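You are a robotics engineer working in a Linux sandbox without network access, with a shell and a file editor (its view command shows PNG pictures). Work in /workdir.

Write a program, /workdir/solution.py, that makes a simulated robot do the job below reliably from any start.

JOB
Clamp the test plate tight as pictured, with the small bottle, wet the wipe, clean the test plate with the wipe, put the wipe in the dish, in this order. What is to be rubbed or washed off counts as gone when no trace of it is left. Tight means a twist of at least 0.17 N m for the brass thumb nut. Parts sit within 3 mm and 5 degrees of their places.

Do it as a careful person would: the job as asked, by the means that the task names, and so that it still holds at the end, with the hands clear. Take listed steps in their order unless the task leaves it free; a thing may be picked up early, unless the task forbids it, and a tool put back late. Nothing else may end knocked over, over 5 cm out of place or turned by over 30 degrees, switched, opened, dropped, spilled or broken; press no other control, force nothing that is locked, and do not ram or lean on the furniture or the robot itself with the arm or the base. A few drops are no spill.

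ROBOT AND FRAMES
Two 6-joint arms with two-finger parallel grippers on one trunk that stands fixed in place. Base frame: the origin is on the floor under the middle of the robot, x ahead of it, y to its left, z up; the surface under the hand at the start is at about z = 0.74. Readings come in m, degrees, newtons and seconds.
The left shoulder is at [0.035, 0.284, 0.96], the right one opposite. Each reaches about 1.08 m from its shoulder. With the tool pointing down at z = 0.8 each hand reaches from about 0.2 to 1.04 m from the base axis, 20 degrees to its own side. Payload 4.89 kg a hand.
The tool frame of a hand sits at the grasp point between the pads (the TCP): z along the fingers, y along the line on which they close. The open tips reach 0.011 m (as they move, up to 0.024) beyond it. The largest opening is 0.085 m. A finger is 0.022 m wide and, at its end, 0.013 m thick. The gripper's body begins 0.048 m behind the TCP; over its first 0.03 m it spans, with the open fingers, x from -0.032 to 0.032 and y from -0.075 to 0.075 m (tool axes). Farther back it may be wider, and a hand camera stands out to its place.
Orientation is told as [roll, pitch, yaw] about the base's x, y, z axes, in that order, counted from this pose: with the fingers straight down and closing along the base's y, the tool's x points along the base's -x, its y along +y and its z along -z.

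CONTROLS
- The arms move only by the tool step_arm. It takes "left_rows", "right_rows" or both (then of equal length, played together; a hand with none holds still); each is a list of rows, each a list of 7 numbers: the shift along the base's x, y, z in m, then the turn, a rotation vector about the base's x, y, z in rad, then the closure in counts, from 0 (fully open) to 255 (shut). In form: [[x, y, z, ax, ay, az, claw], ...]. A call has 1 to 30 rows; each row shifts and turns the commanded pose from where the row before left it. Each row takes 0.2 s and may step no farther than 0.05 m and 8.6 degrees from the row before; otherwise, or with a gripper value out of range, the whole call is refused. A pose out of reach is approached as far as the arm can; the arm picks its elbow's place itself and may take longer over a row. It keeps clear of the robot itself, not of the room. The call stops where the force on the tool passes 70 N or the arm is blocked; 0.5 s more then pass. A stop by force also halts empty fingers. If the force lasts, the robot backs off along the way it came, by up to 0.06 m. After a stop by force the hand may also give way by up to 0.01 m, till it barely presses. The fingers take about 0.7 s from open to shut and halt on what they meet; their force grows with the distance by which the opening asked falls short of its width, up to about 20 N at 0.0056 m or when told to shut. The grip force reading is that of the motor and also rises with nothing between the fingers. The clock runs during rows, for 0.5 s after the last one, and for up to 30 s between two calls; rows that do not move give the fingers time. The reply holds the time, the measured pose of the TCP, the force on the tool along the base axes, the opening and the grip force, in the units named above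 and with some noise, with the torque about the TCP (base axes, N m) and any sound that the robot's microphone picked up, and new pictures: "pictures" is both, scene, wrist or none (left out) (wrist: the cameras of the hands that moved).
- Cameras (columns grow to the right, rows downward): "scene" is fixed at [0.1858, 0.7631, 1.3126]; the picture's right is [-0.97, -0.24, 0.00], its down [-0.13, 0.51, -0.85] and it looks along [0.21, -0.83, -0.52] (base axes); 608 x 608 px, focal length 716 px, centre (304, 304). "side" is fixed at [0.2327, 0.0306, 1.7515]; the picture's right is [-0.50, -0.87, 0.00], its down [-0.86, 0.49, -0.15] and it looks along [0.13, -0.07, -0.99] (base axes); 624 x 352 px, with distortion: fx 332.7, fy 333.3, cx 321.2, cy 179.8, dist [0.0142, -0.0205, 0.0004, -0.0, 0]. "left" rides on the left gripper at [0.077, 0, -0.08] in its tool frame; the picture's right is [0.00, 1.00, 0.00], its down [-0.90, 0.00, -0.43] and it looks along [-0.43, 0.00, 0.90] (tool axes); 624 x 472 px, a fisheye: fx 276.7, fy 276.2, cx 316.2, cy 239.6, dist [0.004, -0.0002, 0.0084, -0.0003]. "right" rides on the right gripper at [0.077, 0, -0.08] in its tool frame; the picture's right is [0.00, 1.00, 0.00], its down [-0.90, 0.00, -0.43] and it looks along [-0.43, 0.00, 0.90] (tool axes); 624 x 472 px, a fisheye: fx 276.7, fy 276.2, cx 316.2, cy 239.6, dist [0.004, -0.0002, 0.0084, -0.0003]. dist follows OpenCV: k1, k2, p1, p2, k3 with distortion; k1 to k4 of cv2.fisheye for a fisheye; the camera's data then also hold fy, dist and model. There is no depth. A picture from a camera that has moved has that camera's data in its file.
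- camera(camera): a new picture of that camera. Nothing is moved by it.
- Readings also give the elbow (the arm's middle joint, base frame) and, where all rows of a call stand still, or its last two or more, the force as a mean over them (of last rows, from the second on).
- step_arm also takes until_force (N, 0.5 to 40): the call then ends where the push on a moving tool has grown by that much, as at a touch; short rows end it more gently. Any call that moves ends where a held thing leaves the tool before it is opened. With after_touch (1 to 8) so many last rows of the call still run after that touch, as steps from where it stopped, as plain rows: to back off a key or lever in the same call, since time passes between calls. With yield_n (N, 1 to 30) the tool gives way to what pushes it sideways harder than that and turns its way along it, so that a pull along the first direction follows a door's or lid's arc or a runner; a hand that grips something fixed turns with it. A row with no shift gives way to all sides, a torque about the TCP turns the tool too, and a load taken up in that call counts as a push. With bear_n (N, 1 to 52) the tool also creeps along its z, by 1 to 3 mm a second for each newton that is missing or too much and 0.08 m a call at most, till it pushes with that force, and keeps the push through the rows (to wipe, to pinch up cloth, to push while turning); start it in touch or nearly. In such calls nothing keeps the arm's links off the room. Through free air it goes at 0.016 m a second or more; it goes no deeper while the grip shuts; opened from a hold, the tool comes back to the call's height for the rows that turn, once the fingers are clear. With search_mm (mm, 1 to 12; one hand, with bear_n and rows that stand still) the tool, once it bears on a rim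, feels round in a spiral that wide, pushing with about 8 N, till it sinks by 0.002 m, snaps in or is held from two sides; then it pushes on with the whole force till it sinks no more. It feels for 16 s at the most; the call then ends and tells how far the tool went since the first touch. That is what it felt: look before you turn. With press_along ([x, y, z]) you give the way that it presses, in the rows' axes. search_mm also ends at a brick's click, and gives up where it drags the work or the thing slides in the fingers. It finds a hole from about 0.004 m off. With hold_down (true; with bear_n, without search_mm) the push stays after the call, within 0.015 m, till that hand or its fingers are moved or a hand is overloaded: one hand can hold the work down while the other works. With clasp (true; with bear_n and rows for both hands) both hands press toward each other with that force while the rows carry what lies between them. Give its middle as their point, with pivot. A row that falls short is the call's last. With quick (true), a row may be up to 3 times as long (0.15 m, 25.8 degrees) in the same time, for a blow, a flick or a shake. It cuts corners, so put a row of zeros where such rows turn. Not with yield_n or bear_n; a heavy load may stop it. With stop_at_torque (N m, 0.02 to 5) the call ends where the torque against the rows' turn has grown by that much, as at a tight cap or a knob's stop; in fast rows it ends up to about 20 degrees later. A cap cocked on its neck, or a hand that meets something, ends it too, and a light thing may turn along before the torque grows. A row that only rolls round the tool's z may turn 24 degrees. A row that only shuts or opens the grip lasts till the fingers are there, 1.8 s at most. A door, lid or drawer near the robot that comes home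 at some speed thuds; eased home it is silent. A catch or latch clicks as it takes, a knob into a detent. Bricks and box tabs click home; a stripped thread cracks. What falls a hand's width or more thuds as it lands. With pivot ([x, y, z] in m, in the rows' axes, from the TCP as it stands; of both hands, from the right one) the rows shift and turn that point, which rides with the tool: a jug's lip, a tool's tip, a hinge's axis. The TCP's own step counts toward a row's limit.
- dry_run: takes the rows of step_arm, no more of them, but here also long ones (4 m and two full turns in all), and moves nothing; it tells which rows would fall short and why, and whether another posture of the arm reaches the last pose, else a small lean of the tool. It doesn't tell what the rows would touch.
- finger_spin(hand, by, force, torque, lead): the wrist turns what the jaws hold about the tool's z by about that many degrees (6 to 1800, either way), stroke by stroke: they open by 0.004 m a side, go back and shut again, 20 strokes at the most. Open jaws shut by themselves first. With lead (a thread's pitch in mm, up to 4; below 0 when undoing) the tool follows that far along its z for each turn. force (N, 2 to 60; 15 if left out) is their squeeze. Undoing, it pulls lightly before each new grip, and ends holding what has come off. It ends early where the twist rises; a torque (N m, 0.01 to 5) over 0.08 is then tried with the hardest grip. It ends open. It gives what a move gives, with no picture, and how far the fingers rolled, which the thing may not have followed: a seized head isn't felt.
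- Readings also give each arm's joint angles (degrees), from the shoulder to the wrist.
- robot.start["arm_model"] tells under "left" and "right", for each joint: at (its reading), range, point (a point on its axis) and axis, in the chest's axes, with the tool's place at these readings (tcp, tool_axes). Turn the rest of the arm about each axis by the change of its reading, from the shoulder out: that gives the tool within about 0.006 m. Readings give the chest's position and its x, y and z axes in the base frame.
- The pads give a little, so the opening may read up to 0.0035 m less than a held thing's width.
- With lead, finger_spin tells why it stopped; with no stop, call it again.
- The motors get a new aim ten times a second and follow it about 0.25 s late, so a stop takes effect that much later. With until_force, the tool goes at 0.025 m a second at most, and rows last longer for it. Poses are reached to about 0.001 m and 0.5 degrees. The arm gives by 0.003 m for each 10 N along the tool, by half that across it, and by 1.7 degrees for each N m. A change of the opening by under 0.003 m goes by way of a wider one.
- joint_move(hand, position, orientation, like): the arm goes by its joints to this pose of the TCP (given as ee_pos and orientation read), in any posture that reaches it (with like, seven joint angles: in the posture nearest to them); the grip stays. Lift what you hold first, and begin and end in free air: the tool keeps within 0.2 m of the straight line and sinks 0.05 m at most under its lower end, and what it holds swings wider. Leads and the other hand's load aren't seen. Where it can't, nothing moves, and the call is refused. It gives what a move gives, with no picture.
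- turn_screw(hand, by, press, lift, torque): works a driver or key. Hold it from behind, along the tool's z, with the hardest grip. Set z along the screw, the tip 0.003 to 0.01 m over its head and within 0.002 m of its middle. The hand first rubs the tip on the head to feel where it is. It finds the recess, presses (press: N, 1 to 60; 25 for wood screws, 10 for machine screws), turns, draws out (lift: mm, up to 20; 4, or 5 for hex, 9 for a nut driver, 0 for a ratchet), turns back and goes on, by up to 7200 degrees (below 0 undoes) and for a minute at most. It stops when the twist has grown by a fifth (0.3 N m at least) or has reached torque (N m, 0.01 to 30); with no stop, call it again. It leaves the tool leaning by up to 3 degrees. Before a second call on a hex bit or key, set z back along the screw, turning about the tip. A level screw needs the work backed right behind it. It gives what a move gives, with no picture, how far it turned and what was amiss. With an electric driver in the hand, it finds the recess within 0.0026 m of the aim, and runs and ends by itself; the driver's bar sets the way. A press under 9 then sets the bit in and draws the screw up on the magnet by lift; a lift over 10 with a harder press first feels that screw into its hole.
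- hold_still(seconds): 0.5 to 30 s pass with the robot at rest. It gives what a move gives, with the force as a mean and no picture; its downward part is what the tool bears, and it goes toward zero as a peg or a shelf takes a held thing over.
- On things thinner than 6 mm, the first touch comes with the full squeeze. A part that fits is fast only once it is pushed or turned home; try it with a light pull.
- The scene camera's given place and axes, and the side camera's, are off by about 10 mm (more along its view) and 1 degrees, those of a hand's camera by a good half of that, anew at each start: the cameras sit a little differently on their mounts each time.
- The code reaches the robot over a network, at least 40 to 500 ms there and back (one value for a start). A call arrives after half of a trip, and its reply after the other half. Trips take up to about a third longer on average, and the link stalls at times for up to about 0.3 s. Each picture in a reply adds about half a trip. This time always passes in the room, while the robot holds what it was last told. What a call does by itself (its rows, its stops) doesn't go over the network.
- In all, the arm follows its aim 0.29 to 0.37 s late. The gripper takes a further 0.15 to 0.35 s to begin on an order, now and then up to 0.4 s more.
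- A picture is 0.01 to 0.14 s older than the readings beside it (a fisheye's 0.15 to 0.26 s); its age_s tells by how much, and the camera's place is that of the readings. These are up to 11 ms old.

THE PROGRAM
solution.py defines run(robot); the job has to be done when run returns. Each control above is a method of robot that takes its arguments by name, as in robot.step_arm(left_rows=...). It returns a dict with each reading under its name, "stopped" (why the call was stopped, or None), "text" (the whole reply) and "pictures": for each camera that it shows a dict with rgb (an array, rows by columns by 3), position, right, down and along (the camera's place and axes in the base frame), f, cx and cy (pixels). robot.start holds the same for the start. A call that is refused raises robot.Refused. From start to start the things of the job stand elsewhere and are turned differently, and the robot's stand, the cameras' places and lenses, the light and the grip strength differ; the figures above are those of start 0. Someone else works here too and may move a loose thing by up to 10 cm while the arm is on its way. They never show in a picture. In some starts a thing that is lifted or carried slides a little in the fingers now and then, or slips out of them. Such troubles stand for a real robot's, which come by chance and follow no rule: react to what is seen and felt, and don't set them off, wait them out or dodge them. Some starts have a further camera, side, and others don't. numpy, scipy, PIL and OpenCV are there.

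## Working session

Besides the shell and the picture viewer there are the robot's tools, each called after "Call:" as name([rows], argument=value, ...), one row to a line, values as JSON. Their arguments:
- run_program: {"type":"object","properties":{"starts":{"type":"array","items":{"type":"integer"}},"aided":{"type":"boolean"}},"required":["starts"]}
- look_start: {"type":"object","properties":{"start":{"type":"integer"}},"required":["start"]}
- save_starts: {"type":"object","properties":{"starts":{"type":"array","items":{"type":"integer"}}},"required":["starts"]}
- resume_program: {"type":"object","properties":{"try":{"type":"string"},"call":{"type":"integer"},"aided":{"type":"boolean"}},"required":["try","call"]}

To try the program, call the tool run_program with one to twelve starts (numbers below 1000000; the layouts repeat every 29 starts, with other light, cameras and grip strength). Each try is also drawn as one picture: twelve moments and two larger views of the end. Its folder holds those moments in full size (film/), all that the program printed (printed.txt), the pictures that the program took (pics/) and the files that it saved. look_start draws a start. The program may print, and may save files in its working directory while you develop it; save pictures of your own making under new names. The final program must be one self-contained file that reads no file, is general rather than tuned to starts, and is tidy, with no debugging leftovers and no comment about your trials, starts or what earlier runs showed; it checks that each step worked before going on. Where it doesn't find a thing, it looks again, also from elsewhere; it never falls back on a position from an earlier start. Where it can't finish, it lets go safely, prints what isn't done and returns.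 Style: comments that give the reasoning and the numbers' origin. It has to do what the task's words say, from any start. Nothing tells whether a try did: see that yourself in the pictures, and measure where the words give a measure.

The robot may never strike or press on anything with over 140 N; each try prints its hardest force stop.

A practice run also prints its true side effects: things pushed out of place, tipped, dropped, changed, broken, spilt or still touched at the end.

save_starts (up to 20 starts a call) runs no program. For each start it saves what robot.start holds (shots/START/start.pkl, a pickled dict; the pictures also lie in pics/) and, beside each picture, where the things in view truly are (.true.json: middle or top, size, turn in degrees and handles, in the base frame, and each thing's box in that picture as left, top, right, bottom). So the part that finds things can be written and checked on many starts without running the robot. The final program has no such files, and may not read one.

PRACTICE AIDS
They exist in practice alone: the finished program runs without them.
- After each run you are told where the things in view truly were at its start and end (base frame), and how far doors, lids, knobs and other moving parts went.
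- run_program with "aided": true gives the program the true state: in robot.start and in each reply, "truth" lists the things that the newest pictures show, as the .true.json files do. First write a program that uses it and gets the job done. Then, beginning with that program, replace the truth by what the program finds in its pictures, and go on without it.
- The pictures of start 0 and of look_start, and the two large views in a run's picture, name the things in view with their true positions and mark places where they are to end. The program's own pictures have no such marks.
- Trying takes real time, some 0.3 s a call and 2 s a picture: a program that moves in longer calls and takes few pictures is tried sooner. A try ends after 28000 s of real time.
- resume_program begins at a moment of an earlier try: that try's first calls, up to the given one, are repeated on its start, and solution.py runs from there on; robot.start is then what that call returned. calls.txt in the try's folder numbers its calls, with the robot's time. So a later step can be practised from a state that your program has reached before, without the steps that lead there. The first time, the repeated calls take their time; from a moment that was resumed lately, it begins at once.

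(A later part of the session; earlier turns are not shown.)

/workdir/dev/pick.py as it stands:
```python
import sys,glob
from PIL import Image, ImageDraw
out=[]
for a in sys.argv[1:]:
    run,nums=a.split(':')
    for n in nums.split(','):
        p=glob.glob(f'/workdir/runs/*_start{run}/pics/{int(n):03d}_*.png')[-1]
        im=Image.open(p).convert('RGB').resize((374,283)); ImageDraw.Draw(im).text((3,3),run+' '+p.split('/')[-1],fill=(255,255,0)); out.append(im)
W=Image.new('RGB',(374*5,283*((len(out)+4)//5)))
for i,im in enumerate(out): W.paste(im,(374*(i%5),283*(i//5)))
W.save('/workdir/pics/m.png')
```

View /workdir/runs/070_start549/film.png

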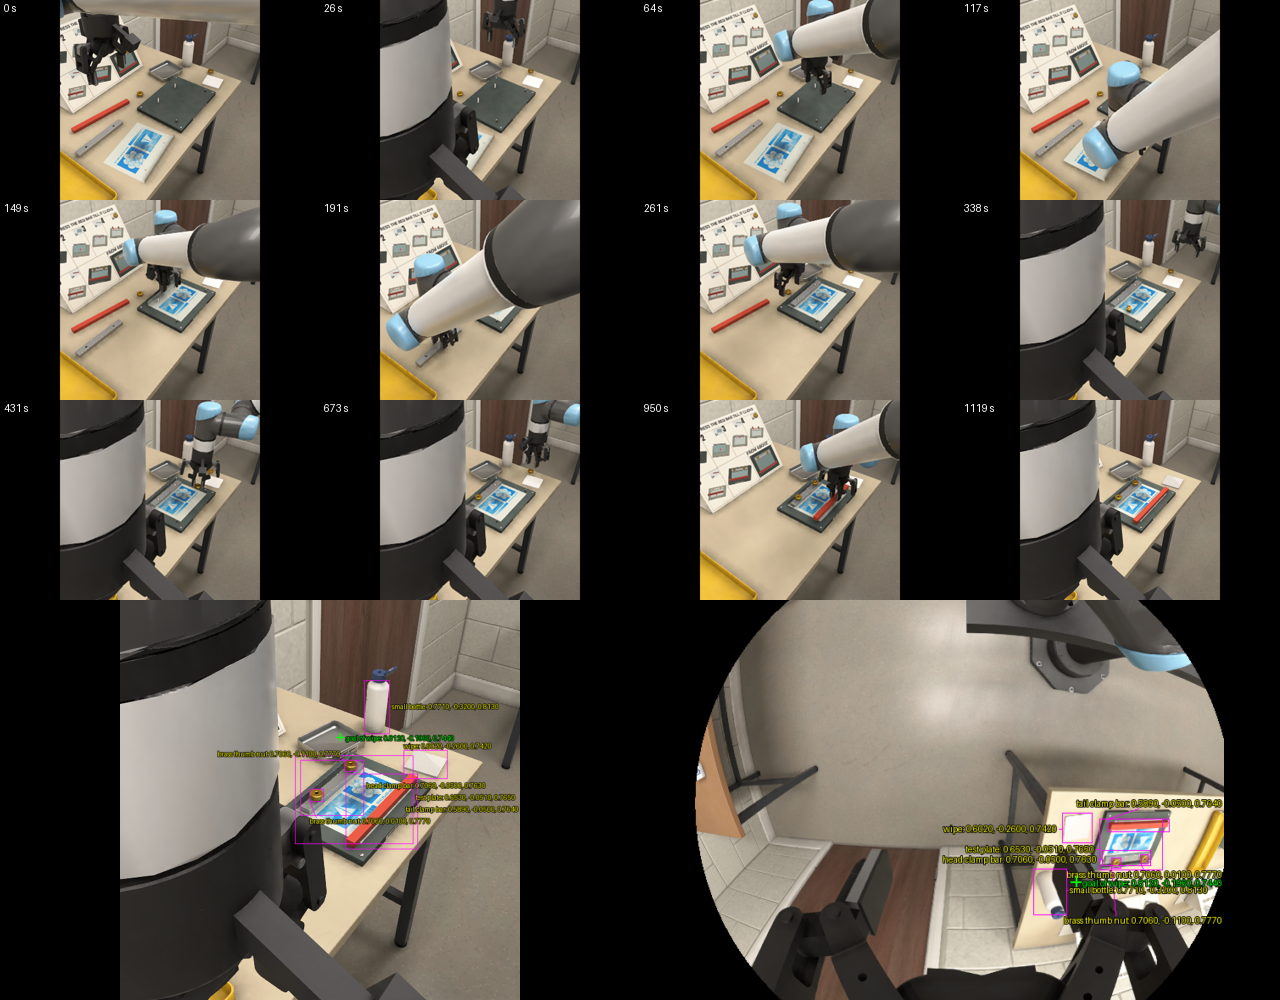

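```bash
cd /workdir && grep -n "^class \|    def " solution.py | sed -n '45,200p' | awk '{printf "%s %s; ", $1, $3}' | cut -c1-6000; echo; n=$(grep -n "def see_wipe" solution.py | cut -d: -f1); sed -n "$((n-5)),$((n+50))p" solution.py; n=$(grep -n "def recover" solution.py | cut -d: -f1); sed -n "$((n-40)),$((n+40))p" solution.py; n=$(grep -n "def look_at" solution.py | cut -d: -f1); sed -n "$((n-75)),$((n+50))p" solution.py
```

```text
800: move(self,; 810: lift(self,; 813: lower(self,; 818: set_claw(self,; 821: close(self,; 826: gather(self,; 841: open(self,; 845: take(self,; 853: backed(self,; 857: balls(self,; 868:class ; 874: __init__(self,; 884: on_base(self,; 889: furniture(self,; 899: blocks(self,; 903: tall_blocks(self,; 908: blockers(self,; 923: route(self,; 943: travel(self,; 956: use(self,; 964: park(self):; 969: choose(self,; 980: key(hand,; 983: in_reach(hand,; 989: accepted(hand,; 1004: whole_way(self,; 1017: room_at(self,; 1023: look(self,; 1028: last_view(self):; 1033: look_down(self,; 1050: find_base(self):; 1070: survey(self,; 1087: calibrate(self,; 1103: nut_at(self,; 1107: find(self,; 1130: nut_fits(self,; 1154: long_fits(self,; 1172: examine(self,; 1183: find_again(self,; 1193: locate(self,; 1213: check(self,; 1235: look_at(self,; 1242: get_acquainted(self):; 1286:class ; 1289: __init__(self,; 1293: plan(self,; 1328: approach(self,; 1334: grasp(self,; 1351: pick(self,; 1356: measure_hold(self):; 1369: pose_for(self,; 1375: line_up(self,; 1387: thread(self,; 1414: let_go(self,; 1421: set_down(self,; 1427: recover(self):; 1442: press(self,; 1471:class ; 1474: set_right(self,; 1482: roll_bar(self,; 1493: turn_nut(self,; 1516: endings(grip):; 1542:class ; 1545: __init__(self,; 1549: bottle_spots(self,; 1565: pours(self):; 1580: squeeze(self,; 1586: grasp_bottle(self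,; 1603: take_bottle(self,; 1610: reach_in(cost,; 1641: see_cap(self):; 1653: put_bottle(self,; 1662: shift_bottle(self,; 1669: return_bottle(self):; 1674: wipe_colours(self,; 1686: squirt(self):; 1707: wipe_shade(self,; 1712: wet_wipe(self):; 1728:class Righting):; 1731: __init__(self,; 1737: wedge(self):; 1749: free_plate(self):; 1784: mount(self,; 1786: endings(grip):; 1802: confirm(self,; 1808: mount_plate(self):; 1816: press_home(self,; 1823: mount_head_bar(self):; 1831: mount_tail_bar(self):; 1847: keep_tail_bar(self):; 1855: spins(self,; 1860: start_nut(self,; 1873: see_nut(self,; 1878: over_nut(self,; 1890: fasten(self,; 1930: post_lookouts(self):; 1940: see_wipe(self):; 1964: wipe_grips(self):; 1982: take_wipe(self,; 1991: endings(grip):; 2018: drop_wipe(self,; 2034: between_bars(self):; 2038: smear(self):; 2059: slide_wipe(self,; 2079: nudge_wipe(self,; 2088: rub(self):; 2095: lay_wipe(self):; 2106: clean_plate(self):; 2122: in_dish(self):; 2127: stow_wipe(self):; 2138: persist(self,; 

        for middle, height in ((np.mean(places, 0), 0.33), (np.mean(places[1:], 0), 0.27)):
            ground, _ = self.look_down(frame(*middle, TABLE), height, [self.hand]).colours(self.spots)
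            ground[np.all(abs(local(self.wipe.frame, self.spots)[..., :2]) < 0.052, -1)] = 1
            self.lookouts.append((self.hand, self.hand.pose, ground))

    def see_wipe(self):
        """Once pinched, the wipe has no edges to fit; it is then found as a change in a lookout's view."""
        wipe = self.wipe
        if wipe in self.things:
            return self.locate(wipe)
        near = (wipe.hint if wipe.frame is None else wipe.frame)[:3, 3]
        for hand, pose, ground in self.lookouts:
            self.use(hand)
            self.travel(pose, claw=0, look=True)
            view = self.last_view()
            rgb, seen = view.colours(self.spots)
            patches = cloth_patches(rgb, ground, seen)
            if patches:
                patch = min(patches, key=lambda p: np.linalg.norm(self.spots[p].mean(0) - near) - 1e-4 * p.sum())
                elsewhere = ~ndimage.binary_dilation(patch, iterations=12)
                ground[elsewhere], self.patch = rgb[elsewhere], self.spots[patch]
                if np.any(abs(local(self.base.frame, self.patch.mean(0))[:2]) > self.base.size[:2] / 2):
                    # Off the base it lies 14 mm under the spots, farther along the camera's rays.
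                    rays = self.patch - view.camera[:3, 3]
                    self.patch = self.patch - 0.014 * rays / rays[:, 2:]
                wipe.frame = frame(*self.patch.mean(0)[:2], TABLE, yaw_of(self.base.frame))
                return
        raise Trouble("the wipe is not to be seen")

    def wipe_grips(self):
        """Grips on the pinched wipe: across its waist, and as low as what lies under it allows."""
        grips, (slab, *upright) = [], self.blocks(self.plate) + self.plate.blocks()[1:]
        for yaw, x, spare in itertools.product(range(10, 360, 20), (0, -0.018, 0.018), (0.008, 0)):
            u, v, _ = local(self.wipe.frame @ frame(yaw=yaw), self.patch).T
            if (abs(u - x) < 0.014).sum() > 50:
                low, high = np.percentile(v[abs(u - x) < 0.014], (1, 99))
                width, grip = np.clip(high - low + spare, 0.03, 0.073), frame(yaw=yaw) @ frame(x, (low + high) / 2)
                closing = np.concatenate([carried(self.wipe.frame @ grip @ frame(z=tip_depth(o)), gripper_balls(o))
                                          for o in np.linspace(0, width + 0.012, 5)])
                levels = (z for z in (0, PLATE_TOP) if gap(closing + [0, 0, z, 0], [slab]) > -0.002
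                          and gap(closing + [0, 0, z, 0], upright) > 0.003)
                # A fingertip that lands on the cloth slides over it, so the wipe has to fit in.
                cost = 20 * (high - low + abs(x)) + 3 * (high - low > 0.072) - 50 * spare
                grips += [(cost + 100 * z, grip @ frame(z=z + tip_depth(width + 0.012)), width)
                          for z in itertools.islice(levels, 1)]
        return grips

    def take_wipe(self, goal, aligned=False):
        """Gather the wipe from its edges and lift it, with a grip that also fits at the goal frame.

        It doesn't fold up, so only the last 4 mm of the pads hold it.  That bears a straight
        move, but it works loose as the hand turns; so the hand keeps its yaw all the way.  If
        aligned, that had best be the goal's.
        """
        wipe, flat, blocks = self.wipe, self.wipe in self.things, self.blocks(self.wipe, self.bottle)

    def thread(self, target, anchor, entry, depth, enough):
        """Lower the held part over its studs, whose tops are entry m above the target frame.

        It is on once it has sunk enough (m) below their tops; it goes depth (m) below them at most.
        The holes have about 0.5 mm of play, so a miss is followed by tries in a widening spiral.
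        """
        hand, thing = self.hand, self.hand.load
        self.travel(self.pose_for(target @ frame(z=entry + 0.006), anchor), pace=0.025, look=True)
        for attempt in range(16):
            self.measure_hold()
            radius, angle = 0.00025 * np.sqrt(attempt) * bool(thing.period), 2.4 * attempt
            aside = frame(radius * np.cos(angle), radius * np.sin(angle), entry + 0.004)
            self.line_up(self.pose_for(target @ aside, anchor))
            hand.lower(0.004 + depth)
            sunk = target[2, 3] + entry - place(hand.frame @ hand.hold, anchor)[2]
            if 0.002 < sunk < enough:
                # It has entered and only rubs on the studs.
                hand.lower(depth - sunk, force=6)
                sunk = target[2, 3] + entry - place(hand.frame @ hand.hold, anchor)[2]
            if sunk > enough:
                return
            if not thing.period:
                # An early touch tells what a picture can't: the nut has slid down in the fingers.
                hand.hold[2, 3] += sunk
            hand.lift(0.006 + max(sunk, 0), look=True)
        raise Trouble(f"the {thing.name} doesn't go on")

    def let_go(self, F, opening=None):
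        """Open the fingers and draw them back; F is where the thing should now be."""
        hand, thing = self.hand, self.hand.load
        thing.frame = F
        hand.open(opening)
        hand.move(hand.backed(0.08 if thing is self.bottle else 0.04), pace=0.012)

    def set_down(self, F, opening=None):
        """Set the held thing down by touch, as it may have slid in the fingers."""
        self.travel(raised(self.pose_for(F), 0.02))
        self.hand.lower(0.045, force=2, pace=0.002)
        self.let_go(F, opening)

    def recover(self):
        """After a trouble: put back what is held, and get the hand up and clear."""
        hand, thing = self.hand, self.hand.load
        hand.forget_aim()
        if thing:
            self.set_down(thing.frame)
            thing.lose(thing.frame)
        elif hand.pose[2] < TABLE + 0.15:
            if hand.release is not None:
                hand.open()
            if hand.arm.follow([hand.pose, hand.backed(0.08)], hand.joints, []) is not None:
                with contextlib.suppress(Trouble):
                    hand.move(hand.backed(0.08), pace=0.02)
        hand.release = None

    def press(self, F, force):
        """Press on a spot with the shut fingertips; gives the height at which it holds, counted from F."""
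        poses = [pose_of(F @ frame(z=tip_depth(0), yaw=yaw)) for yaw in range(0, 360, 90)]
        rooms = [self.room_at([pose], gripper_balls(0.02), self.tall_blocks()[1:]) for pose in poses]
        legs, _ = self.choose([(abs(wrap(pose[3] - hand.pose[3])) / 720 + cramped(room / 2), hand, [[pose]], None)
                               for pose, room in zip(poses, rooms) for hand in self.hands if room > 0.003])
        if legs is None:
            raise Trouble("no room to press")
        hand = self.hand
        self.travel(raised(legs[0][0], 0.02), claw=255)
        hand.lower(0.03, force=2)
        hand.lower(0.02, force=force)
        hand.lift(0.001)
        height = hand.frame[2, 3] - tip_depth(0) - F[2, 3]
        hand.lift(0.04)
        return height


# ---------------------------------------------------------------- parts that have rolled over

def bar_grips(bar):
    """Grips for a bar that lies anyhow: by its upper 10 mm and near its middle, if there is room.

    Held right at its middle, the red bar would show the camera neither of its ends.
    """
    return [(20 * abs(x + 0.02) + cost, frame(yaw=yaw) @ frame(x, 0, bar.size[2] - deep + tip_depth(0)), bar.size[1])
            starts = area[0], places[0][1], places[1][1]
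            for start, (posture, model) in itertools.product(starts, thing.models.items()):
                F, quality = fit(model.edges, start, views[:1], [0.01, 0.01, 0.005, 0.1, 0.1, 0.1], 0.008, blockers)
                for reach in (0.008, 0.003):
                    F, quality = fit(model.edges, F, views, [0.01, 0.01, 0.005, 0.1, 0.1, 0.1], reach, blockers)
                    if quality < 0.3:
                        break
                # With a false roll, a bar on its side and a flat one have much the same outline.  A bar
                # on its back has the edges of an upright one and the sockets besides.
                roll = abs(F[2, 1]) * (thing is not self.plate)
                yield (quality - 0.5 * roll) * (1.2 if posture == "on its back" else 1), posture, F

    def examine(self, part, near):
        """Measure a part near a frame from three sides.  If it has dropped, it may lean or have rolled over."""
        # Nothing else has the colour of brass, whereas long edges are common.
        height, fits, least = (0.09, self.nut_fits, 0.3) if part in self.nuts else (0.2, self.long_fits, 0.58)
        near = frame(*near[:2, 3], TABLE, yaw_of(near))
        views = [self.look_down(near @ frame(yaw=turn) @ frame(0.06), height) for turn in (0, 120, 240)]
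        if part is self.plate:
            self.find(part, views, near)
        _, posture, F = max([(least, "upright", part.frame), *fits(part, views, near)], key=lambda found: found[0])
        part.assume(posture, F)

    def find_again(self, thing, views, near=None):
        """Search the views for a thing.  What can roll over is examined wherever its colour shows."""
        if len(thing.models) == 1:
            return self.find(thing, views, near)
        area = self.on_base(0, 0, 0.008), (-0.18, 0.38), (-0.42, 0.45)
        others = [block for nut in self.nuts for block in nut.blocks()]
        for score, F in likely_places(thing.models.get("on its side", thing), views, area, others, 0.003):
            if score > 0.12 and thing.frame is None:
                self.examine(thing, F)

    def locate(self, *things):
        """Make sure that the places of these things are known, with new surveys if need be."""
        views = []
        for thing in self.things:
            if thing.frame is None and thing.hint is not None:
                near, thing.hint = thing.hint, None
                if thing in (self.plate, self.head_bar, self.tail_bar):
                    self.examine(thing, near)
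                else:
                    self.find_again(thing, [self.look_down(near, 0.26)], near)
        for hand in sorted(self.hands, key=lambda hand: hand is not self.hand):
            if any(thing.frame is None for thing in things):
                views += self.survey(hand)
                for thing in self.things:
                    if thing.frame is None:
                        self.find_again(thing, views)
        for thing in things:
            if thing.frame is None:
                raise Trouble(f"the {thing.name} is not to be seen")

    def check(self, thing, view, leeway=0.008, least=0.55):
        """Measure a thing again in a close picture; it is a trouble if it isn't where it was."""
        before = thing.frame
        F, quality = thing.settle(before, [view], self.blockers(thing, before[2, 3] - TABLE))
        # A thing that has gone fits by 0.2 at most.  But the plate's print offers many false edges,
        # and of the dish's shiny rim half may not show.  Blur or glare can hide some edges in every
        # picture, so less is asked after repeated troubles.
        if quality > {self.plate: 0.75, self.dish: 0.3}.get(thing, 0.5) * (1 - 0.2 * self.whim):
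            thing.frame = F
        else:
            self.find(thing, [view], before, least)
        if thing.frame is None:
            thing.lose(before)
        if thing.frame is None or apart(thing.frame, before) > leeway:
            raise Trouble(f"the {thing.name} is not where it was")
        if thing is not self.bottle:
            # Keep calling the same end x, so that a planned grip stays the same.
            turn = wrap(yaw_of(thing.frame) - yaw_of(before))
            thing.frame = thing.frame @ frame(yaw=(wrap(turn, thing.period) if thing.period else 0) - turn)
            if abs(wrap(yaw_of(thing.frame) - yaw_of(before))) > 6:
                raise Trouble(f"the {thing.name} has been turned")

    def look_at(self, thing, height, hands=None):
        """Measure a thing from above, where it is best seen; gives the picture."""
        self.locate(thing)
        view = self.look_down(thing.frame, height, hands)
        self.check(thing, view, 0.05)
        return view

    def get_acquainted(self):
        """Find the base, calibrate both cameras and find all loose things."""
        views = self.find_base()
        self.hand = self.hands[1]
        for hand in self.hands:
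            own = self.survey(hand)
            if self.bottle.frame is None:
                self.find(self.bottle, own + [view for view in views if view.hand is hand])
            if self.bottle.frame is not None:
                # Views from close by pin down the camera's shift, which far ones mix up with its turn.
                for y, yaw in ((0.03, 70), (0.03, -70), (0, 0)):
                    pose = pose_of(self.on_base(0, y, 0.1, yaw * hand.sign))
                    if self.room_at([pose], gripper_balls(0.085), self.blocks()) > 0.04:
                        if self.choose([(0, hand, [[pose]], None)])[0]:
                            self.travel(pose, look=True)
                            own.append(self.last_view())
                self.calibrate(own, 0.002)
            views += own
        for thing in self.things:
            thing.frame = None
        for thing in self.things:
            self.find(thing, views)


# ---------------------------------------------------------------- picking up and fitting parts

def grip_pose(thing, grip):
    """The hand's pose for a grip.  It doesn't roll with a thing that leans, but its fingertips are in their place."""
    pose, tips = pose_of(thing.frame @ grip), [0, 0, -0.02]
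    pose[:3] += place(thing.frame @ grip, tips) - place(frame(*pose), tips)
    return pose


def leaning(grip, pitch):
    """A grip from above, turned about the closing line with the fingertips' lower corner at the same height."""
    turn = np.radians(pitch)
    return frame(z=0.011 * abs(np.sin(turn)) - tip_depth(0) * (1 - np.cos(turn))) @ grip @ frame(pitch=pitch)


def cramped(room):
    """The cost of little clearance: 1 where things touch, 0 from 10 mm on."""
    return 1 - ramp(room, 0, 0.01)
```

```bash
cd /workdir && n=$(grep -n "def plan" solution.py | cut -d: -f1); sed -n "$((n-75)),$((n+75))p" solution.py; n=$(grep -n "def mount_plate" solution.py | cut -d: -f1); sed -n "$((n-95)),$((n+45))p" solution.py; tail -22 runs/070_start549/calls.txt
```

```text
        # and of the dish's shiny rim half may not show.  Blur or glare can hide some edges in every
        # picture, so less is asked after repeated troubles.
        if quality > {self.plate: 0.75, self.dish: 0.3}.get(thing, 0.5) * (1 - 0.2 * self.whim):
            thing.frame = F
        else:
            self.find(thing, [view], before, least)
        if thing.frame is None:
            thing.lose(before)
        if thing.frame is None or apart(thing.frame, before) > leeway:
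            raise Trouble(f"the {thing.name} is not where it was")
        if thing is not self.bottle:
            # Keep calling the same end x, so that a planned grip stays the same.
            turn = wrap(yaw_of(thing.frame) - yaw_of(before))
            thing.frame = thing.frame @ frame(yaw=(wrap(turn, thing.period) if thing.period else 0) - turn)
            if abs(wrap(yaw_of(thing.frame) - yaw_of(before))) > 6:
                raise Trouble(f"the {thing.name} has been turned")

    def look_at(self, thing, height, hands=None):
        """Measure a thing from above, where it is best seen; gives the picture."""
        self.locate(thing)
        view = self.look_down(thing.frame, height, hands)
        self.check(thing, view, 0.05)
        return view

    def get_acquainted(self):
        """Find the base, calibrate both cameras and find all loose things."""
        views = self.find_base()
        self.hand = self.hands[1]
        for hand in self.hands:
            own = self.survey(hand)
            if self.bottle.frame is None:
                self.find(self.bottle, own + [view for view in views if view.hand is hand])
            if self.bottle.frame is not None:
                # Views from close by pin down the camera's shift, which far ones mix up with its turn.
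                for y, yaw in ((0.03, 70), (0.03, -70), (0, 0)):
                    pose = pose_of(self.on_base(0, y, 0.1, yaw * hand.sign))
                    if self.room_at([pose], gripper_balls(0.085), self.blocks()) > 0.04:
                        if self.choose([(0, hand, [[pose]], None)])[0]:
                            self.travel(pose, look=True)
                            own.append(self.last_view())
                self.calibrate(own, 0.002)
            views += own
        for thing in self.things:
            thing.frame = None
        for thing in self.things:
            self.find(thing, views)


# ---------------------------------------------------------------- picking up and fitting parts

def grip_pose(thing, grip):
    """The hand's pose for a grip.  It doesn't roll with a thing that leans, but its fingertips are in their place."""
    pose, tips = pose_of(thing.frame @ grip), [0, 0, -0.02]
    pose[:3] += place(thing.frame @ grip, tips) - place(frame(*pose), tips)
    return pose


def leaning(grip, pitch):
    """A grip from above, turned about the closing line with the fingertips' lower corner at the same height."""
    turn = np.radians(pitch)
    return frame(z=0.011 * abs(np.sin(turn)) - tip_depth(0) * (1 - np.cos(turn))) @ grip @ frame(pitch=pitch)


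def cramped(room):
    """The cost of little clearance: 1 where things touch, 0 from 10 mm on."""
    return 1 - ramp(room, 0, 0.01)


class Handling(Room):
    """Picking things up, measuring them in the hand and setting them down."""

    def __init__(self, robot):
        super().__init__(robot)
        self.strength = 0.0  # the hardest grip, as read on the parts

    def plan(self, thing, grips, endings):
        """Choose a hand, a grip and an ending for a thing; the bottle is moved if it is in the way.

        A grip is a cost, the hand's frame in the thing's frame and the width there; endings(grip)
        gives a cost, a leg and a note for each way to finish.  Gives the grip, the opening, the
        leg and the note.
        """
        self.locate(thing, self.bottle)
        for left_out in ([thing], [thing, self.bottle], [thing]):
            around, tall, options, rooms = self.blocks(*left_out), self.tall_blocks(*left_out)[1:], [], {}
            bottle = [] if self.bottle in left_out else self.bottle.blocks()
            for (cost, grip, width), slack in itertools.product(grips, (0.012, 0.006)):
                opening = min(width + slack, 0.085)
                pick, balls = grip_pose(thing, grip), gripper_balls(opening)
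                room = self.room_at([pick], balls, around)
                # Fingers may brush a low thing, but the bottle tips and its lid swings at a touch.
                fits = room > -0.002 and self.room_at([pick], balls, bottle) > 0.004 + 0.01 * self.whim
                for more, leg, note in endings(grip) if fits else []:
                    key = np.round(leg, 3).tobytes()
                    if key not in rooms:
                        rooms[key] = self.room_at(leg, balls, tall)
                    if rooms[key] > 0.003:
                        total = cost + more + 2 * cramped(room) + cramped(rooms[key] / 2) + 0.4 * (slack < 0.01)
                        options += [(total + hand.arm.strain(pick) + hand.arm.strain(leg[0]), hand,
                                     [[raised(pick, 0.12), pick], leg], (grip, opening, leg, note))
                                    for hand in self.hands]
            legs, choice = self.choose(options, left_out)
            if legs and self.bottle in left_out:
                self.shift_bottle(np.concatenate([swept(leg, gripper_balls(choice[1])) for leg in legs]))
            elif legs:
                return choice
            elif self.bottle in left_out:
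                break
        raise Trouble(f"no way to take the {thing.name}")

    def approach(self, thing, grip, opening):
        """Come down to 35 mm over a grip, and look twice on the way: someone may have moved the thing."""
        self.travel(raised(grip_pose(thing, grip), 0.12), claw=claw_for(opening), look=True)
        self.check(thing, self.last_view())
        self.check(thing, self.look(raised(grip_pose(thing, grip), 0.035)))

    def grasp(self, thing, grip):
        """From over a grip, go down by touch, shut the fingers and lift the thing a little."""
        hand, pose = self.hand, grip_pose(thing, grip)
        hand.move(raised(pose, 0.026))
        if hand.lower(0.026, force=4, pace=0.003) and hand.pose[2] > pose[2] + 0.0015:
            thing.lose(thing.frame)
            raise Trouble(f"the fingers met something beside the {thing.name}")
        hand.close([255])
        if (thing in (self.head_bar, self.tail_bar) and abs(hand.opening - thing.size[1]) > 0.0018
                or thing in self.nuts and hand.opening < 0.008):
            thing.lose(thing.frame)
            raise Trouble(f"the {thing.name} doesn't lie as it seemed")
        self.strength = max(self.strength, hand.grip)
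        thing.frame = frame(*pose) @ inv(grip)  # the pads have squared it up
        hand.take(thing)
        hand.lift(0.022, pace=0.01, look=True)

    def pick(self, thing, grip, opening):
        self.approach(thing, grip, opening)
        self.grasp(thing, grip)
        self.measure_hold()

    def measure_hold(self):
        """Fit the held thing in the last picture.  Between flat pads it can slide and swing, but hardly turn."""
        hand, view = self.hand, self.last_view()
        thing, F = hand.load, hand.frame @ hand.hold
        # One picture can't tell how far off a small round thing is, so its height is taken as known.
        spread = [0.01, 0.002, 0.004, 0.01, 0.1, 0.02] if thing.period else [0.003, 0.003]
        for reach in (0.003, 0.008, 0.016):
            fitted, quality = fit(thing.edges, F, [view], spread, reach)
            if quality > 0.5:
                hand.hold = inv(hand.frame) @ fitted
                return
        raise Trouble(f"the {thing.name} is not in the fingers as it should be")

        """Wet the wipe, and see with the same camera that it has turned darker; soaked, it is so by 30 %."""
        # Glare or a shadow makes the dry wipe read too low; seen well, it reads 1.27 to 1.45.
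        self.dry = self.dry or (max(self.wipe_shade(), 1.27), self.hand)
        while not self.squirts or self.wipe_shade([self.dry[1]]) > 0.95 * self.dry[0]:
            if self.squirts == 3:
                raise Trouble("the wipe stays dry")
            self.squirt()


# ---------------------------------------------------------------- the job

# Where the wipe is laid on the plate: midway between the bars, at the end that has no smear.
WIPE_REST = (-0.005, 0.098)


class Job(Pouring, Righting):
    """The steps of the job.  Each looks first at what is already done, so it can be tried again."""

    def __init__(self, robot):
        super().__init__(robot)
        self.lookouts, self.spots, self.patch, self.rubs = [], None, None, 0

    # ----- the plate and the bars

    def wedge(self):
        """How far the plate reaches under the base, and a frame on that part whose x points the way out."""
        u, v = np.mgrid[-0.1:0.101:0.002, -0.075:0.076:0.002]
        sheet, ways = place(self.plate.frame, np.stack([u, v, 0 * u], -1).reshape(-1, 3)), []
        for yaw, length, width in ((0, 0.1, 0.135), (90, 0.135, 0.1), (180, 0.1, 0.135), (270, 0.135, 0.1)):
            x, y, z = local(self.on_base(0, 0, 0, yaw), sheet).T
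            under = (abs(y) < width + 0.001) & (x < length + 0.001) & (z < BASE_TOP / 2)
            if not under.any():
                return 0, None
            ways.append((length + 0.001 - x[under].min(), self.on_base(0, 0, 0, yaw) @ frame(length, y[under].mean())))
        return min(ways, key=lambda way: way[0])

    def free_plate(self):
        """A plate that is wedged under the base can't be lifted, and its lip slips out of a pull.

        Under fingertips that press on it and draw outward it creeps, about 1 mm in each call.
        """
        plate, deepest = self.plate, np.inf
        while True:
            depth, out = self.wedge()
            if depth <= 0:
                return
            if depth > deepest:
                raise Trouble("the plate doesn't come out from under the base")
            deepest, options = depth - 0.001, []
            around = self.blocks(plate) + plate.blocks()[1:]
            for x, y, yaw in itertools.product(np.arange(0.025, 0.16, 0.01), np.arange(-0.08, 0.09, 0.01), (0, 180)):
                leg = [pose_of(out @ frame(x + more, y, tip_depth(0), yaw)) for more in (0, 0.04)]
                if np.all(abs(local(plate.frame, [pose[:3] for pose in leg])[:, :2]) < (0.087, 0.062)):
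                    if self.room_at(leg, gripper_balls(0), around) > 0.004:
                        # In line with the wedged part, lest the plate turn, and far out, where it lies highest.
                        options += [(20 * abs(y) - 3 * x + hand.arm.strain(leg[0]), hand, [leg], None)
                                    for hand in self.hands]
            legs, _ = self.choose(options)
            if legs is None:
                raise Trouble("no place to draw the plate out by")
            hand, way = self.hand, [*out[:3, 0], 0, 0, 0]
            self.travel(raised(legs[0][0], 0.012), claw=255)
            hand.lower(0.02, force=4, pace=0.002)
            # The first 9 mm take up the arm's give; the rest keeps the fingertips just sliding.
            with contextlib.suppress(Trouble):  # after a stop, the picture tells how far the plate has come
                for pace in [0.0003] + [0.0001] * min(10, int(depth / 0.001) + 2):
                    hand.play([np.multiply(way, pace)] * 30, bear_n=50, hold_down=True)
            hand.lift(0.04, pace=0.01)
            # Partly out of sight, the plate matches poorly.
            self.check(plate, self.look_down(plate.frame, 0.17, [hand]), 0.05, least=0)

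    def mount(self, thing, grips, seats, anchor, entry, depth, enough, opening=None):
        """Put a part on one of its seats (poses on the base), unless it is there; gives that seat's frame."""
        def endings(grip):
            return [(0, [pose_of(self.on_base(*seat) @ grip)], seat) for seat in seats]

        self.set_right(thing)
        seat = self.on_base(*seats[0])
        if apart(thing.frame, seat) > 0.002 or abs(wrap(yaw_of(thing.frame) - yaw_of(seat), thing.period)) > 2:
            # Close to a shoulder, only a hand that leans keeps its arm off the robot; that is the last resort.
            leaners = [(3 + abs(pitch) / 30, leaning(grip, pitch), width)
                       for cost, grip, width in grips if cost == 0 for pitch in (-35, -25, -15, 15, 25, 35)]
            grip, release, _, chosen = self.plan(thing, grips + leaners, endings)
            self.pick(thing, grip, release)
            seat = self.on_base(*chosen)
            self.thread(seat, anchor, entry - chosen[2], depth, enough)
            self.let_go(seat, opening)
        return seat

    def confirm(self, thing, seat):
        """See from above that a part lies on its seat."""
        self.check(thing, self.look_down(seat, 0.13), 0.002)
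        if abs(wrap(yaw_of(thing.frame) - yaw_of(seat), thing.period)) > 2:
            raise Trouble(f"the {thing.name} lies askew")

    def mount_plate(self):
        """The plate goes on first, holes over the studs and lip to the back; it is carried by the lip."""
        self.locate(self.plate)
        self.free_plate()
        grips = [(15 * abs(x), frame(x, 0.075, 0.0275, yaw), SHEET) for x in (0, -0.02, 0.02) for yaw in (0, 180)]
        seat = self.mount(self.plate, grips, [(0, 0, BASE_TOP, -90)], (0, STUD_X, 0), STUD_TOP, 0.023, 0.012)
        self.confirm(self.plate, seat)

    def press_home(self, bar, seat, force):
        """Press on a bar's middle, feel that it lies on the plate, and see that it is in its place."""
        if self.press(seat @ frame(z=bar.size[2]), force) > 0.0025:
            bar.lose(seat)
            raise Trouble(f"the {bar.name} doesn't go down")
        self.confirm(bar, seat)

    def mount_head_bar(self):
        """A finger lands on the plate's lip when the bar is 9 mm down the studs; it is pushed the rest."""
        grips = [(15 * abs(x), frame(x, 0, 0.0295, yaw), 0.022)
                 for x in (0, -0.015, 0.015, -0.035, 0.035) for yaw in (0, 180)]
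        seats = [(STUD_X, 0, PLATE_TOP, yaw) for yaw in (90, -90)]
        seat = self.mount(self.head_bar, grips, seats, (0, 0, 0), STUD_TOP, 0.012, 0.005, 0.029)
        self.press_home(self.head_bar, seat, 8)

    def mount_tail_bar(self):
        """Held 20 mm off its middle, so that the camera sees the near end; then pressed till it clicks."""
        grips = [(40 * abs(x + 0.02), frame(yaw=yaw) @ frame(x, 0, 0.028), 0.018)
                 for x in (-0.02, -0.05, 0.02) for yaw in (0, 180)]
        seats = [(PIN_X, 0, PLATE_TOP, yaw) for yaw in (90, -90)]
        seat = self.mount(self.tail_bar, grips, seats, (0, 0, 0), PIN_TOP, 0.013, 0.006, 0.028)
        # The catches take at about 6 N.
        for force in (20, 35):
            self.press_home(self.tail_bar, seat, force)
            if any("snap" in hand.sounds for hand in self.hands):
                break
        else:
            print("Not sure: the red bar is down, but no click was heard.")
        for hand in self.hands:
            hand.sounds = ""

    def keep_tail_bar(self):
        """The red bar pops when it comes off its catches; then it is put on anew."""
        if any("pop" in hand.sounds for hand in self.hands):
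            self.look_at(self.tail_bar, 0.2)
            self.mount_tail_bar()

    # ----- the nuts
324 1082.5 s step_arm
325 1087.9 s step_arm
326 1089.7 s step_arm
327 1092.3 s step_arm
328 1093.9 s step_arm
329 1096.0 s step_arm
330 1096.7 s dry_run
331 1100.1 s step_arm
332 1103.7 s step_arm
333 1103.8 s dry_run
334 1109.2 s step_arm
335 1109.8 s dry_run
336 1110.4 s dry_run
337 1110.8 s dry_run
338 1116.0 s step_arm
339 1116.2 s dry_run
340 1116.7 s dry_run
341 1117.1 s dry_run
342 1117.6 s dry_run
343 1118.0 s dry_run
344 1118.5 s dry_run
345 1119.0 s dry_run
```

```bash
cd /workdir && python3 dev/pick.py 547:39,42,55,57,63,68,70,73 549:346,348,351,353,355,366,376,379
```

```text
(no output)
```

View /workdir/pics/m.png

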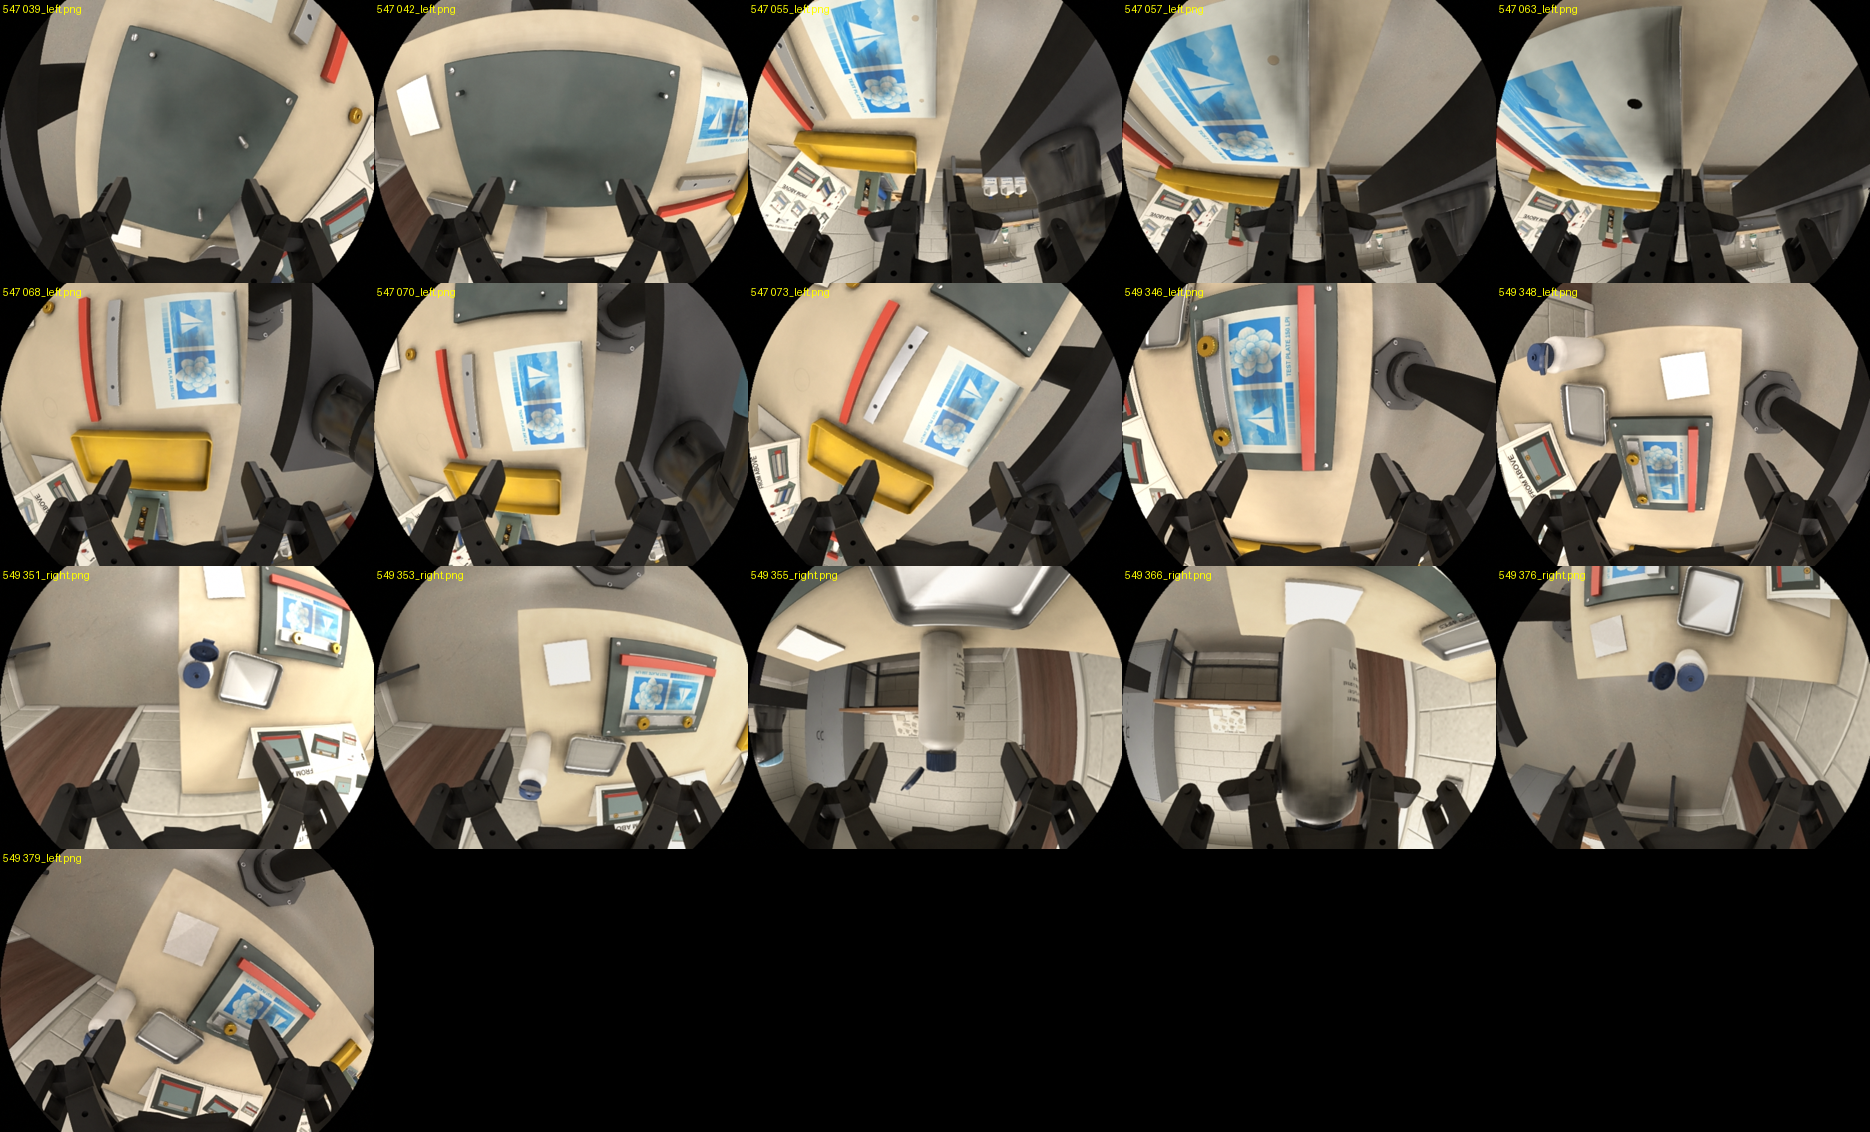

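```bash
cd /workdir && sed -n '868,1050p;1928,1940p' solution.py; sed -n '1103,1130p' solution.py; grep -n "\.lose(\|frame = None" solution.py; sed -n 55,80p runs/070_start547/calls.txt | tr '\n' ';'
```

```text
class Room:
    """What is known of the work place, and how a hand looks at it and moves through it.

    One hand works at a time; the other waits at the side.
    """

    def __init__(self, robot):
        self.robot, self.hands = robot, [Hand(robot, "right"), Hand(robot, "left")]
        self.hand = self.hands[0]
        self.base, self.plate, self.nuts = make_base(), make_plate(), [make_nut(), make_nut()]
        self.head_bar, self.tail_bar = make_head_bar(), make_tail_bar()
        self.bottle, self.wipe, self.dish = make_bottle(), make_wipe(), make_dish()
        # What stands out best comes first, as each find hides its place from the later searches.
        self.things = [self.bottle, self.tail_bar, self.plate, self.dish, self.wipe, self.head_bar, *self.nuts]
        self.whim, self.dice = 0.0, np.random.default_rng(0)  # how much chance goes into choices after a trouble

    def on_base(self, *pose):
        return self.base.frame @ frame(*pose)

    # ----- obstacles

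    def furniture(self, *wanted):
        """The leaflet's leaning stand (wherever along the bench it is), the wall and the scrap tray.

        The stand's foot is 0.27 m or more behind the base's middle, and behind any thing that is wanted.
        """
        foot = max([0.27] + [local(self.base.frame, place(thing.frame, thing.balls[:, :3]))[:, 0].max() + 0.02
                             for thing in wanted if thing and thing.frame is not None])
        return [(self.on_base(foot, 0.06, 0, 0, 36) @ frame(0.02, 0, 0.165), (0.02, 0.34, 0.165), 0),
                (self.on_base(0.63, 0, 0), (0.1, 2, 2), 0), (self.on_base(0.05, 0.505, 0), (0.15, 0.07, 0.035), 0)]

    def blocks(self, *left_out):
        things = [thing for thing in [self.base, *self.things] if thing not in left_out]
        return [block for thing in things for block in thing.blocks()] + self.furniture(*left_out)

    def tall_blocks(self, *left_out):
        """What the links of an arm could meet."""
        table = (self.on_base(0, 0, -0.02), (2, 2, 0.02), 0)
        return [table] + self.furniture() + ([] if self.bottle in left_out else self.bottle.blocks())

    def blockers(self, thing, level=0.0):
        """What may hide a thing that rests at this level above the table."""
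        out = self.base.blocks()[:1] if level < BASE_TOP / 2 else []
        if thing in self.nuts:
            out += self.plate.blocks()[1:]
        if self.hand.load not in (None, thing):
            out += self.hand.load.blocks(self.hand.frame @ self.hand.hold)
        for other in self.things:
            if other is not thing and other is not self.hand.load and other.frame is not None:
                if other is not self.plate and other.frame[2, 3] + other.size[2] > TABLE + level + 0.002:
                    out += [(other.frame @ frame(z=0.011), other.size / 2, 0)] if other is self.dish else other.blocks()
        return out

    # ----- ways

    def route(self, hand, start, goal, joints, balls, floor, left_out=()):
        """A way up, across and down, at the lowest clear height from floor on, and the joints at its end.

        Failing that, a higher way may take the forearm over the bottle, and a lower one reaches farther out.
        """
        blocks, short = self.blocks(*left_out), wrap(goal[3] - start[3])
        for lowest, via, turn in itertools.product(dict.fromkeys((floor, HIGH + 0.1, 0)), (False, True),
                                                   (short, short - np.copysign(360, short))):
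            end = np.r_[goal[:3], start[3] + turn, goal[4]]
            middle = [np.r_[self.on_base(0.03)[:3, 3], (start[3:] + end[3:]) / 2]] if via else []
            # The way slants to an end that lies higher.
            for z in np.arange(max(min(start[2], end[2]), lowest), 1.2, 0.01):
                across = [at_height(pose, max(z, pose[2])) for pose in (start, *middle, end)]
                if gap(swept(across, balls), blocks) > 0.015:
                    arrived = hand.arm.follow([start, *across, end], joints, self.tall_blocks(*left_out))
                    if arrived is not None:
                        return [*across, end], arrived
                    break
        return None, None

    def travel(self, goal, claw=None, **options):
        """Take the working hand to a pose.  Loads stay low, so that a slip does little harm."""
        hand = self.hand
        floor = 0 if hand.load or np.hypot(*(goal - hand.pose)[:2]) < 0.03 else HIGH
        widens = claw is not None and claw < hand.claw
        balls = np.r_[hand.balls(), hand.balls(0.085)] if widens else hand.balls()
        way, _ = self.route(hand, hand.pose, goal, hand.joints, balls, floor, [hand.load])
        if way is None:
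            raise Trouble(f"the {hand.side} hand has no clear way")
        if widens and hand.pose[2] < way[0][2]:
            hand.move(way[0])  # the fingers spread only where there is room for it
        hand.move(*way, claw=claw, **options)

    def use(self, hand):
        """Let this hand work, after the other has gone to its side."""
        if hand is not self.hand:
            self.park()
            self.hand = hand
            # The two arms' readings differ by some tenths of a mm, so each has its own base.
            self.base.frame = self.base.frame if hand.base is None else hand.base

    def park(self):
        aside = np.array([0.38, 0.55 * self.hand.sign, 1.15, 0, 0])
        if apart(self.hand.frame, frame(*aside)) > 0.01:
            self.travel(aside, claw=0)

    def choose(self, options, left_out=()):
        """The cheapest option that its arm can do, or None; that hand then is the working one.

        An option is a cost, a hand, legs and a note for the caller.  A leg is a list of poses
        that the hand goes through; from leg to leg it travels.  After a failure the costs
        are blurred, so that the next attempt goes another way.
        """
        options = sorted(options, key=lambda option: option[0] + self.whim * self.dice.random()
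                         + 0.25 * (option[1] is not self.hand))
        links, known, refusals = self.tall_blocks(*left_out), {}, 0

        def key(hand, leg):
            return hand.side, np.round(leg, 3).tobytes()

        def in_reach(hand, leg):
            if key(hand, leg) not in known:
                joints = hand.arm.posture(leg[0], links)
                known[key(hand, leg)] = joints is not None and hand.arm.follow(leg, joints, links) is not None
            return known[key(hand, leg)]

        def accepted(hand, legs):
            way = self.whole_way(hand, legs, left_out)
            if way:
                self.use(hand)
            return bool(way) and hand.reaches(way)

        for _, hand, legs, note in options:
            if refusals < 40 and all(in_reach(hand, leg) for leg in legs):
                if accepted(hand, legs):
                    return legs, note
                # Options share legs, so it pays to find out which ones are to blame.
                known.update({key(hand, leg): len(legs) > 1 and accepted(hand, [leg]) for leg in legs})
                refusals += 1
        return None, None

    def whole_way(self, hand, legs, left_out):
        """The poses from where the hand is through all legs, or None if there is no way."""
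        way, joints = [hand.pose], hand.joints
        for leg in legs:
            more, joints = self.route(hand, way[-1], leg[0], joints, gripper_balls(0.04), HIGH, left_out)
            if more is None:
                return None
            leg = [pose + more[-1] - leg[0] for pose in leg]
            way, joints = way + more + leg[1:], hand.arm.follow(leg, joints, self.tall_blocks(*left_out))
            if joints is None:
                return None
        return way[1:]

    def room_at(self, leg, balls, blocks):
        """The clearance along a leg and on the way straight down to it."""
        return gap(swept([raised(leg[0], 0.18), *leg], balls), blocks)

    # ----- looking

    def look(self, *poses, **options):
        """A picture from the working hand, after it has gone through these poses."""
        self.hand.move(*poses or [self.hand.pose], look=True, **options)
        return self.last_view()

    def last_view(self):
        view = self.hand.view()
        view.balance(self.base.frame)
        return view

    def look_down(self, F, height, hands=None):
        """A picture of a spot from the given height over it, with the hand turned as little as may be."""
        options, blocks = [], self.blocks()
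        for hand, yaw, more in itertools.product(hands or self.hands, range(-180, 180, 30), (0, 0.05, 0.1, 0.15)):
            # The camera sits 0.077 m behind the TCP and the fingers hide what lies ahead of it.
            pose = pose_of(frame(*F[:3, 3], yaw) @ frame(0.03, 0, height + more))
            if self.room_at([pose], gripper_balls(0.085), blocks) > 0.015:
                # An arm stretched so far that it can't rise may be shut in behind the bottle.
                cost = abs(wrap(yaw - hand.pose[3])) / 720 + 4 * more
                options += [(cost, hand, [[pose, at_height(pose, max(pose[2], HIGH))]], None),
                            (cost + 2, hand, [[pose]], None)]
        legs, _ = self.choose(options)
        if legs is None:
            raise Trouble("no place to look from")
        self.travel(legs[0][0], claw=0, look=True)
        return self.last_view()

    def find_base(self):
    # ----- the wipe

    def post_lookouts(self):
        """Keep top views of the work place from two poses, with bare table where the flat wipe lies."""
        x, y = np.mgrid[-0.11:0.32:0.002, -0.29:0.25:0.002]
        self.spots, self.lookouts = place(self.base.frame, np.stack([x, y, 0 * x + 0.018], -1)), []
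        places = [self.wipe.frame[:2, 3], self.on_base(*WIPE_REST)[:2, 3], self.dish.frame[:2, 3]]
        for middle, height in ((np.mean(places, 0), 0.33), (np.mean(places[1:], 0), 0.27)):
            ground, _ = self.look_down(frame(*middle, TABLE), height, [self.hand]).colours(self.spots)
            ground[np.all(abs(local(self.wipe.frame, self.spots)[..., :2]) < 0.052, -1)] = 1
            self.lookouts.append((self.hand, self.hand.pose, ground))

    def see_wipe(self):
    def nut_at(self, F, other_than=None):
        """Whether a nut is known to be at this frame; the two look alike."""
        return any(nut is not other_than and nut.frame is not None and apart(F, nut.frame) < 0.022 for nut in self.nuts)

    def find(self, thing, views, near=None, least=0.0):
        """Search the views for a thing, on the table and on the base, everywhere or near a frame.

        Its frame becomes None unless a find has more merit than least; a clear one has 0.6 to 0.95.
        """
        results = []
        for level in (0, BASE_TOP):
            limits = np.array([(-0.18, 0.38), (-0.42, 0.5)] if level == 0 else [(-0.2, 0.2), (-0.24, 0.24)])
            if near is not None:
                middle, reach = local(self.base.frame, near[:3, 3])[:2, None], 0.12 + thing.size[0] / 2
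                limits = np.clip(limits, middle - reach, middle + reach)
            if np.diff(limits).min() > 0.03 and (level == 0 or max(results)[0] < 0.6):
                # A plate that is wedged under the base sinks out of sight up to 0.1 m from it.
                beside_base = (lambda x, y: (abs(x) < 0.2) & (abs(y) < 0.235)) if thing is self.plate else None
                merit, F = search(thing, views, (self.on_base(0, 0, level), *limits), self.blockers(thing, level),
                                  doubtful=None if level else beside_base)
                if F is not None and not (thing in self.nuts and self.nut_at(F, thing)):
                    # What lies on the base has its middle over it.
                    if level == 0 or np.all(abs(local(self.base.frame, F[:3, 3])) < self.base.size / 2 + 0.01):
                        results.append((merit, level, F))
            results.append((least, -1 - level, None))
        merit, _, thing.frame = max(results, key=lambda result: result[0])

    def nut_fits(self, nut, views, near):
740:            self.load.lose(self.frame @ self.hold)
850:            thing.lose(thing.frame)
1225:            thing.lose(before)
1261:            thing.frame = None
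1339:            thing.lose(thing.frame)
1344:            thing.lose(thing.frame)
1433:            thing.lose(thing.frame)
1491:        bar.lose(rest)
1531:        nut.lose(F)
1635:            bottle.lose(bottle.frame)
1650:            self.bottle.lose(self.bottle.frame)
1819:            bar.lose(seat)
1884:            nut.lose(stud)
55 141.2 s dry_run;56 143.6 s step_arm;57 144.6 s dry_run;58 147.3 s step_arm;59 181.7 s step_arm;60 182.0 s dry_run;61 182.5 s dry_run;62 183.0 s dry_run;63 183.6 s dry_run;64 184.1 s dry_run;65 184.5 s dry_run;66 185.1 s dry_run;67 185.6 s dry_run;68 186.1 s dry_run;69 187.1 s dry_run;70 187.6 s dry_run;71 188.1 s dry_run;72 188.7 s dry_run;73 189.2 s dry_run;74 189.6 s dry_run;75 190.3 s dry_run;76 190.8 s dry_run;77 191.2 s dry_run;78 191.7 s dry_run;79 192.2 s dry_run;80 192.7 s dry_run;
```

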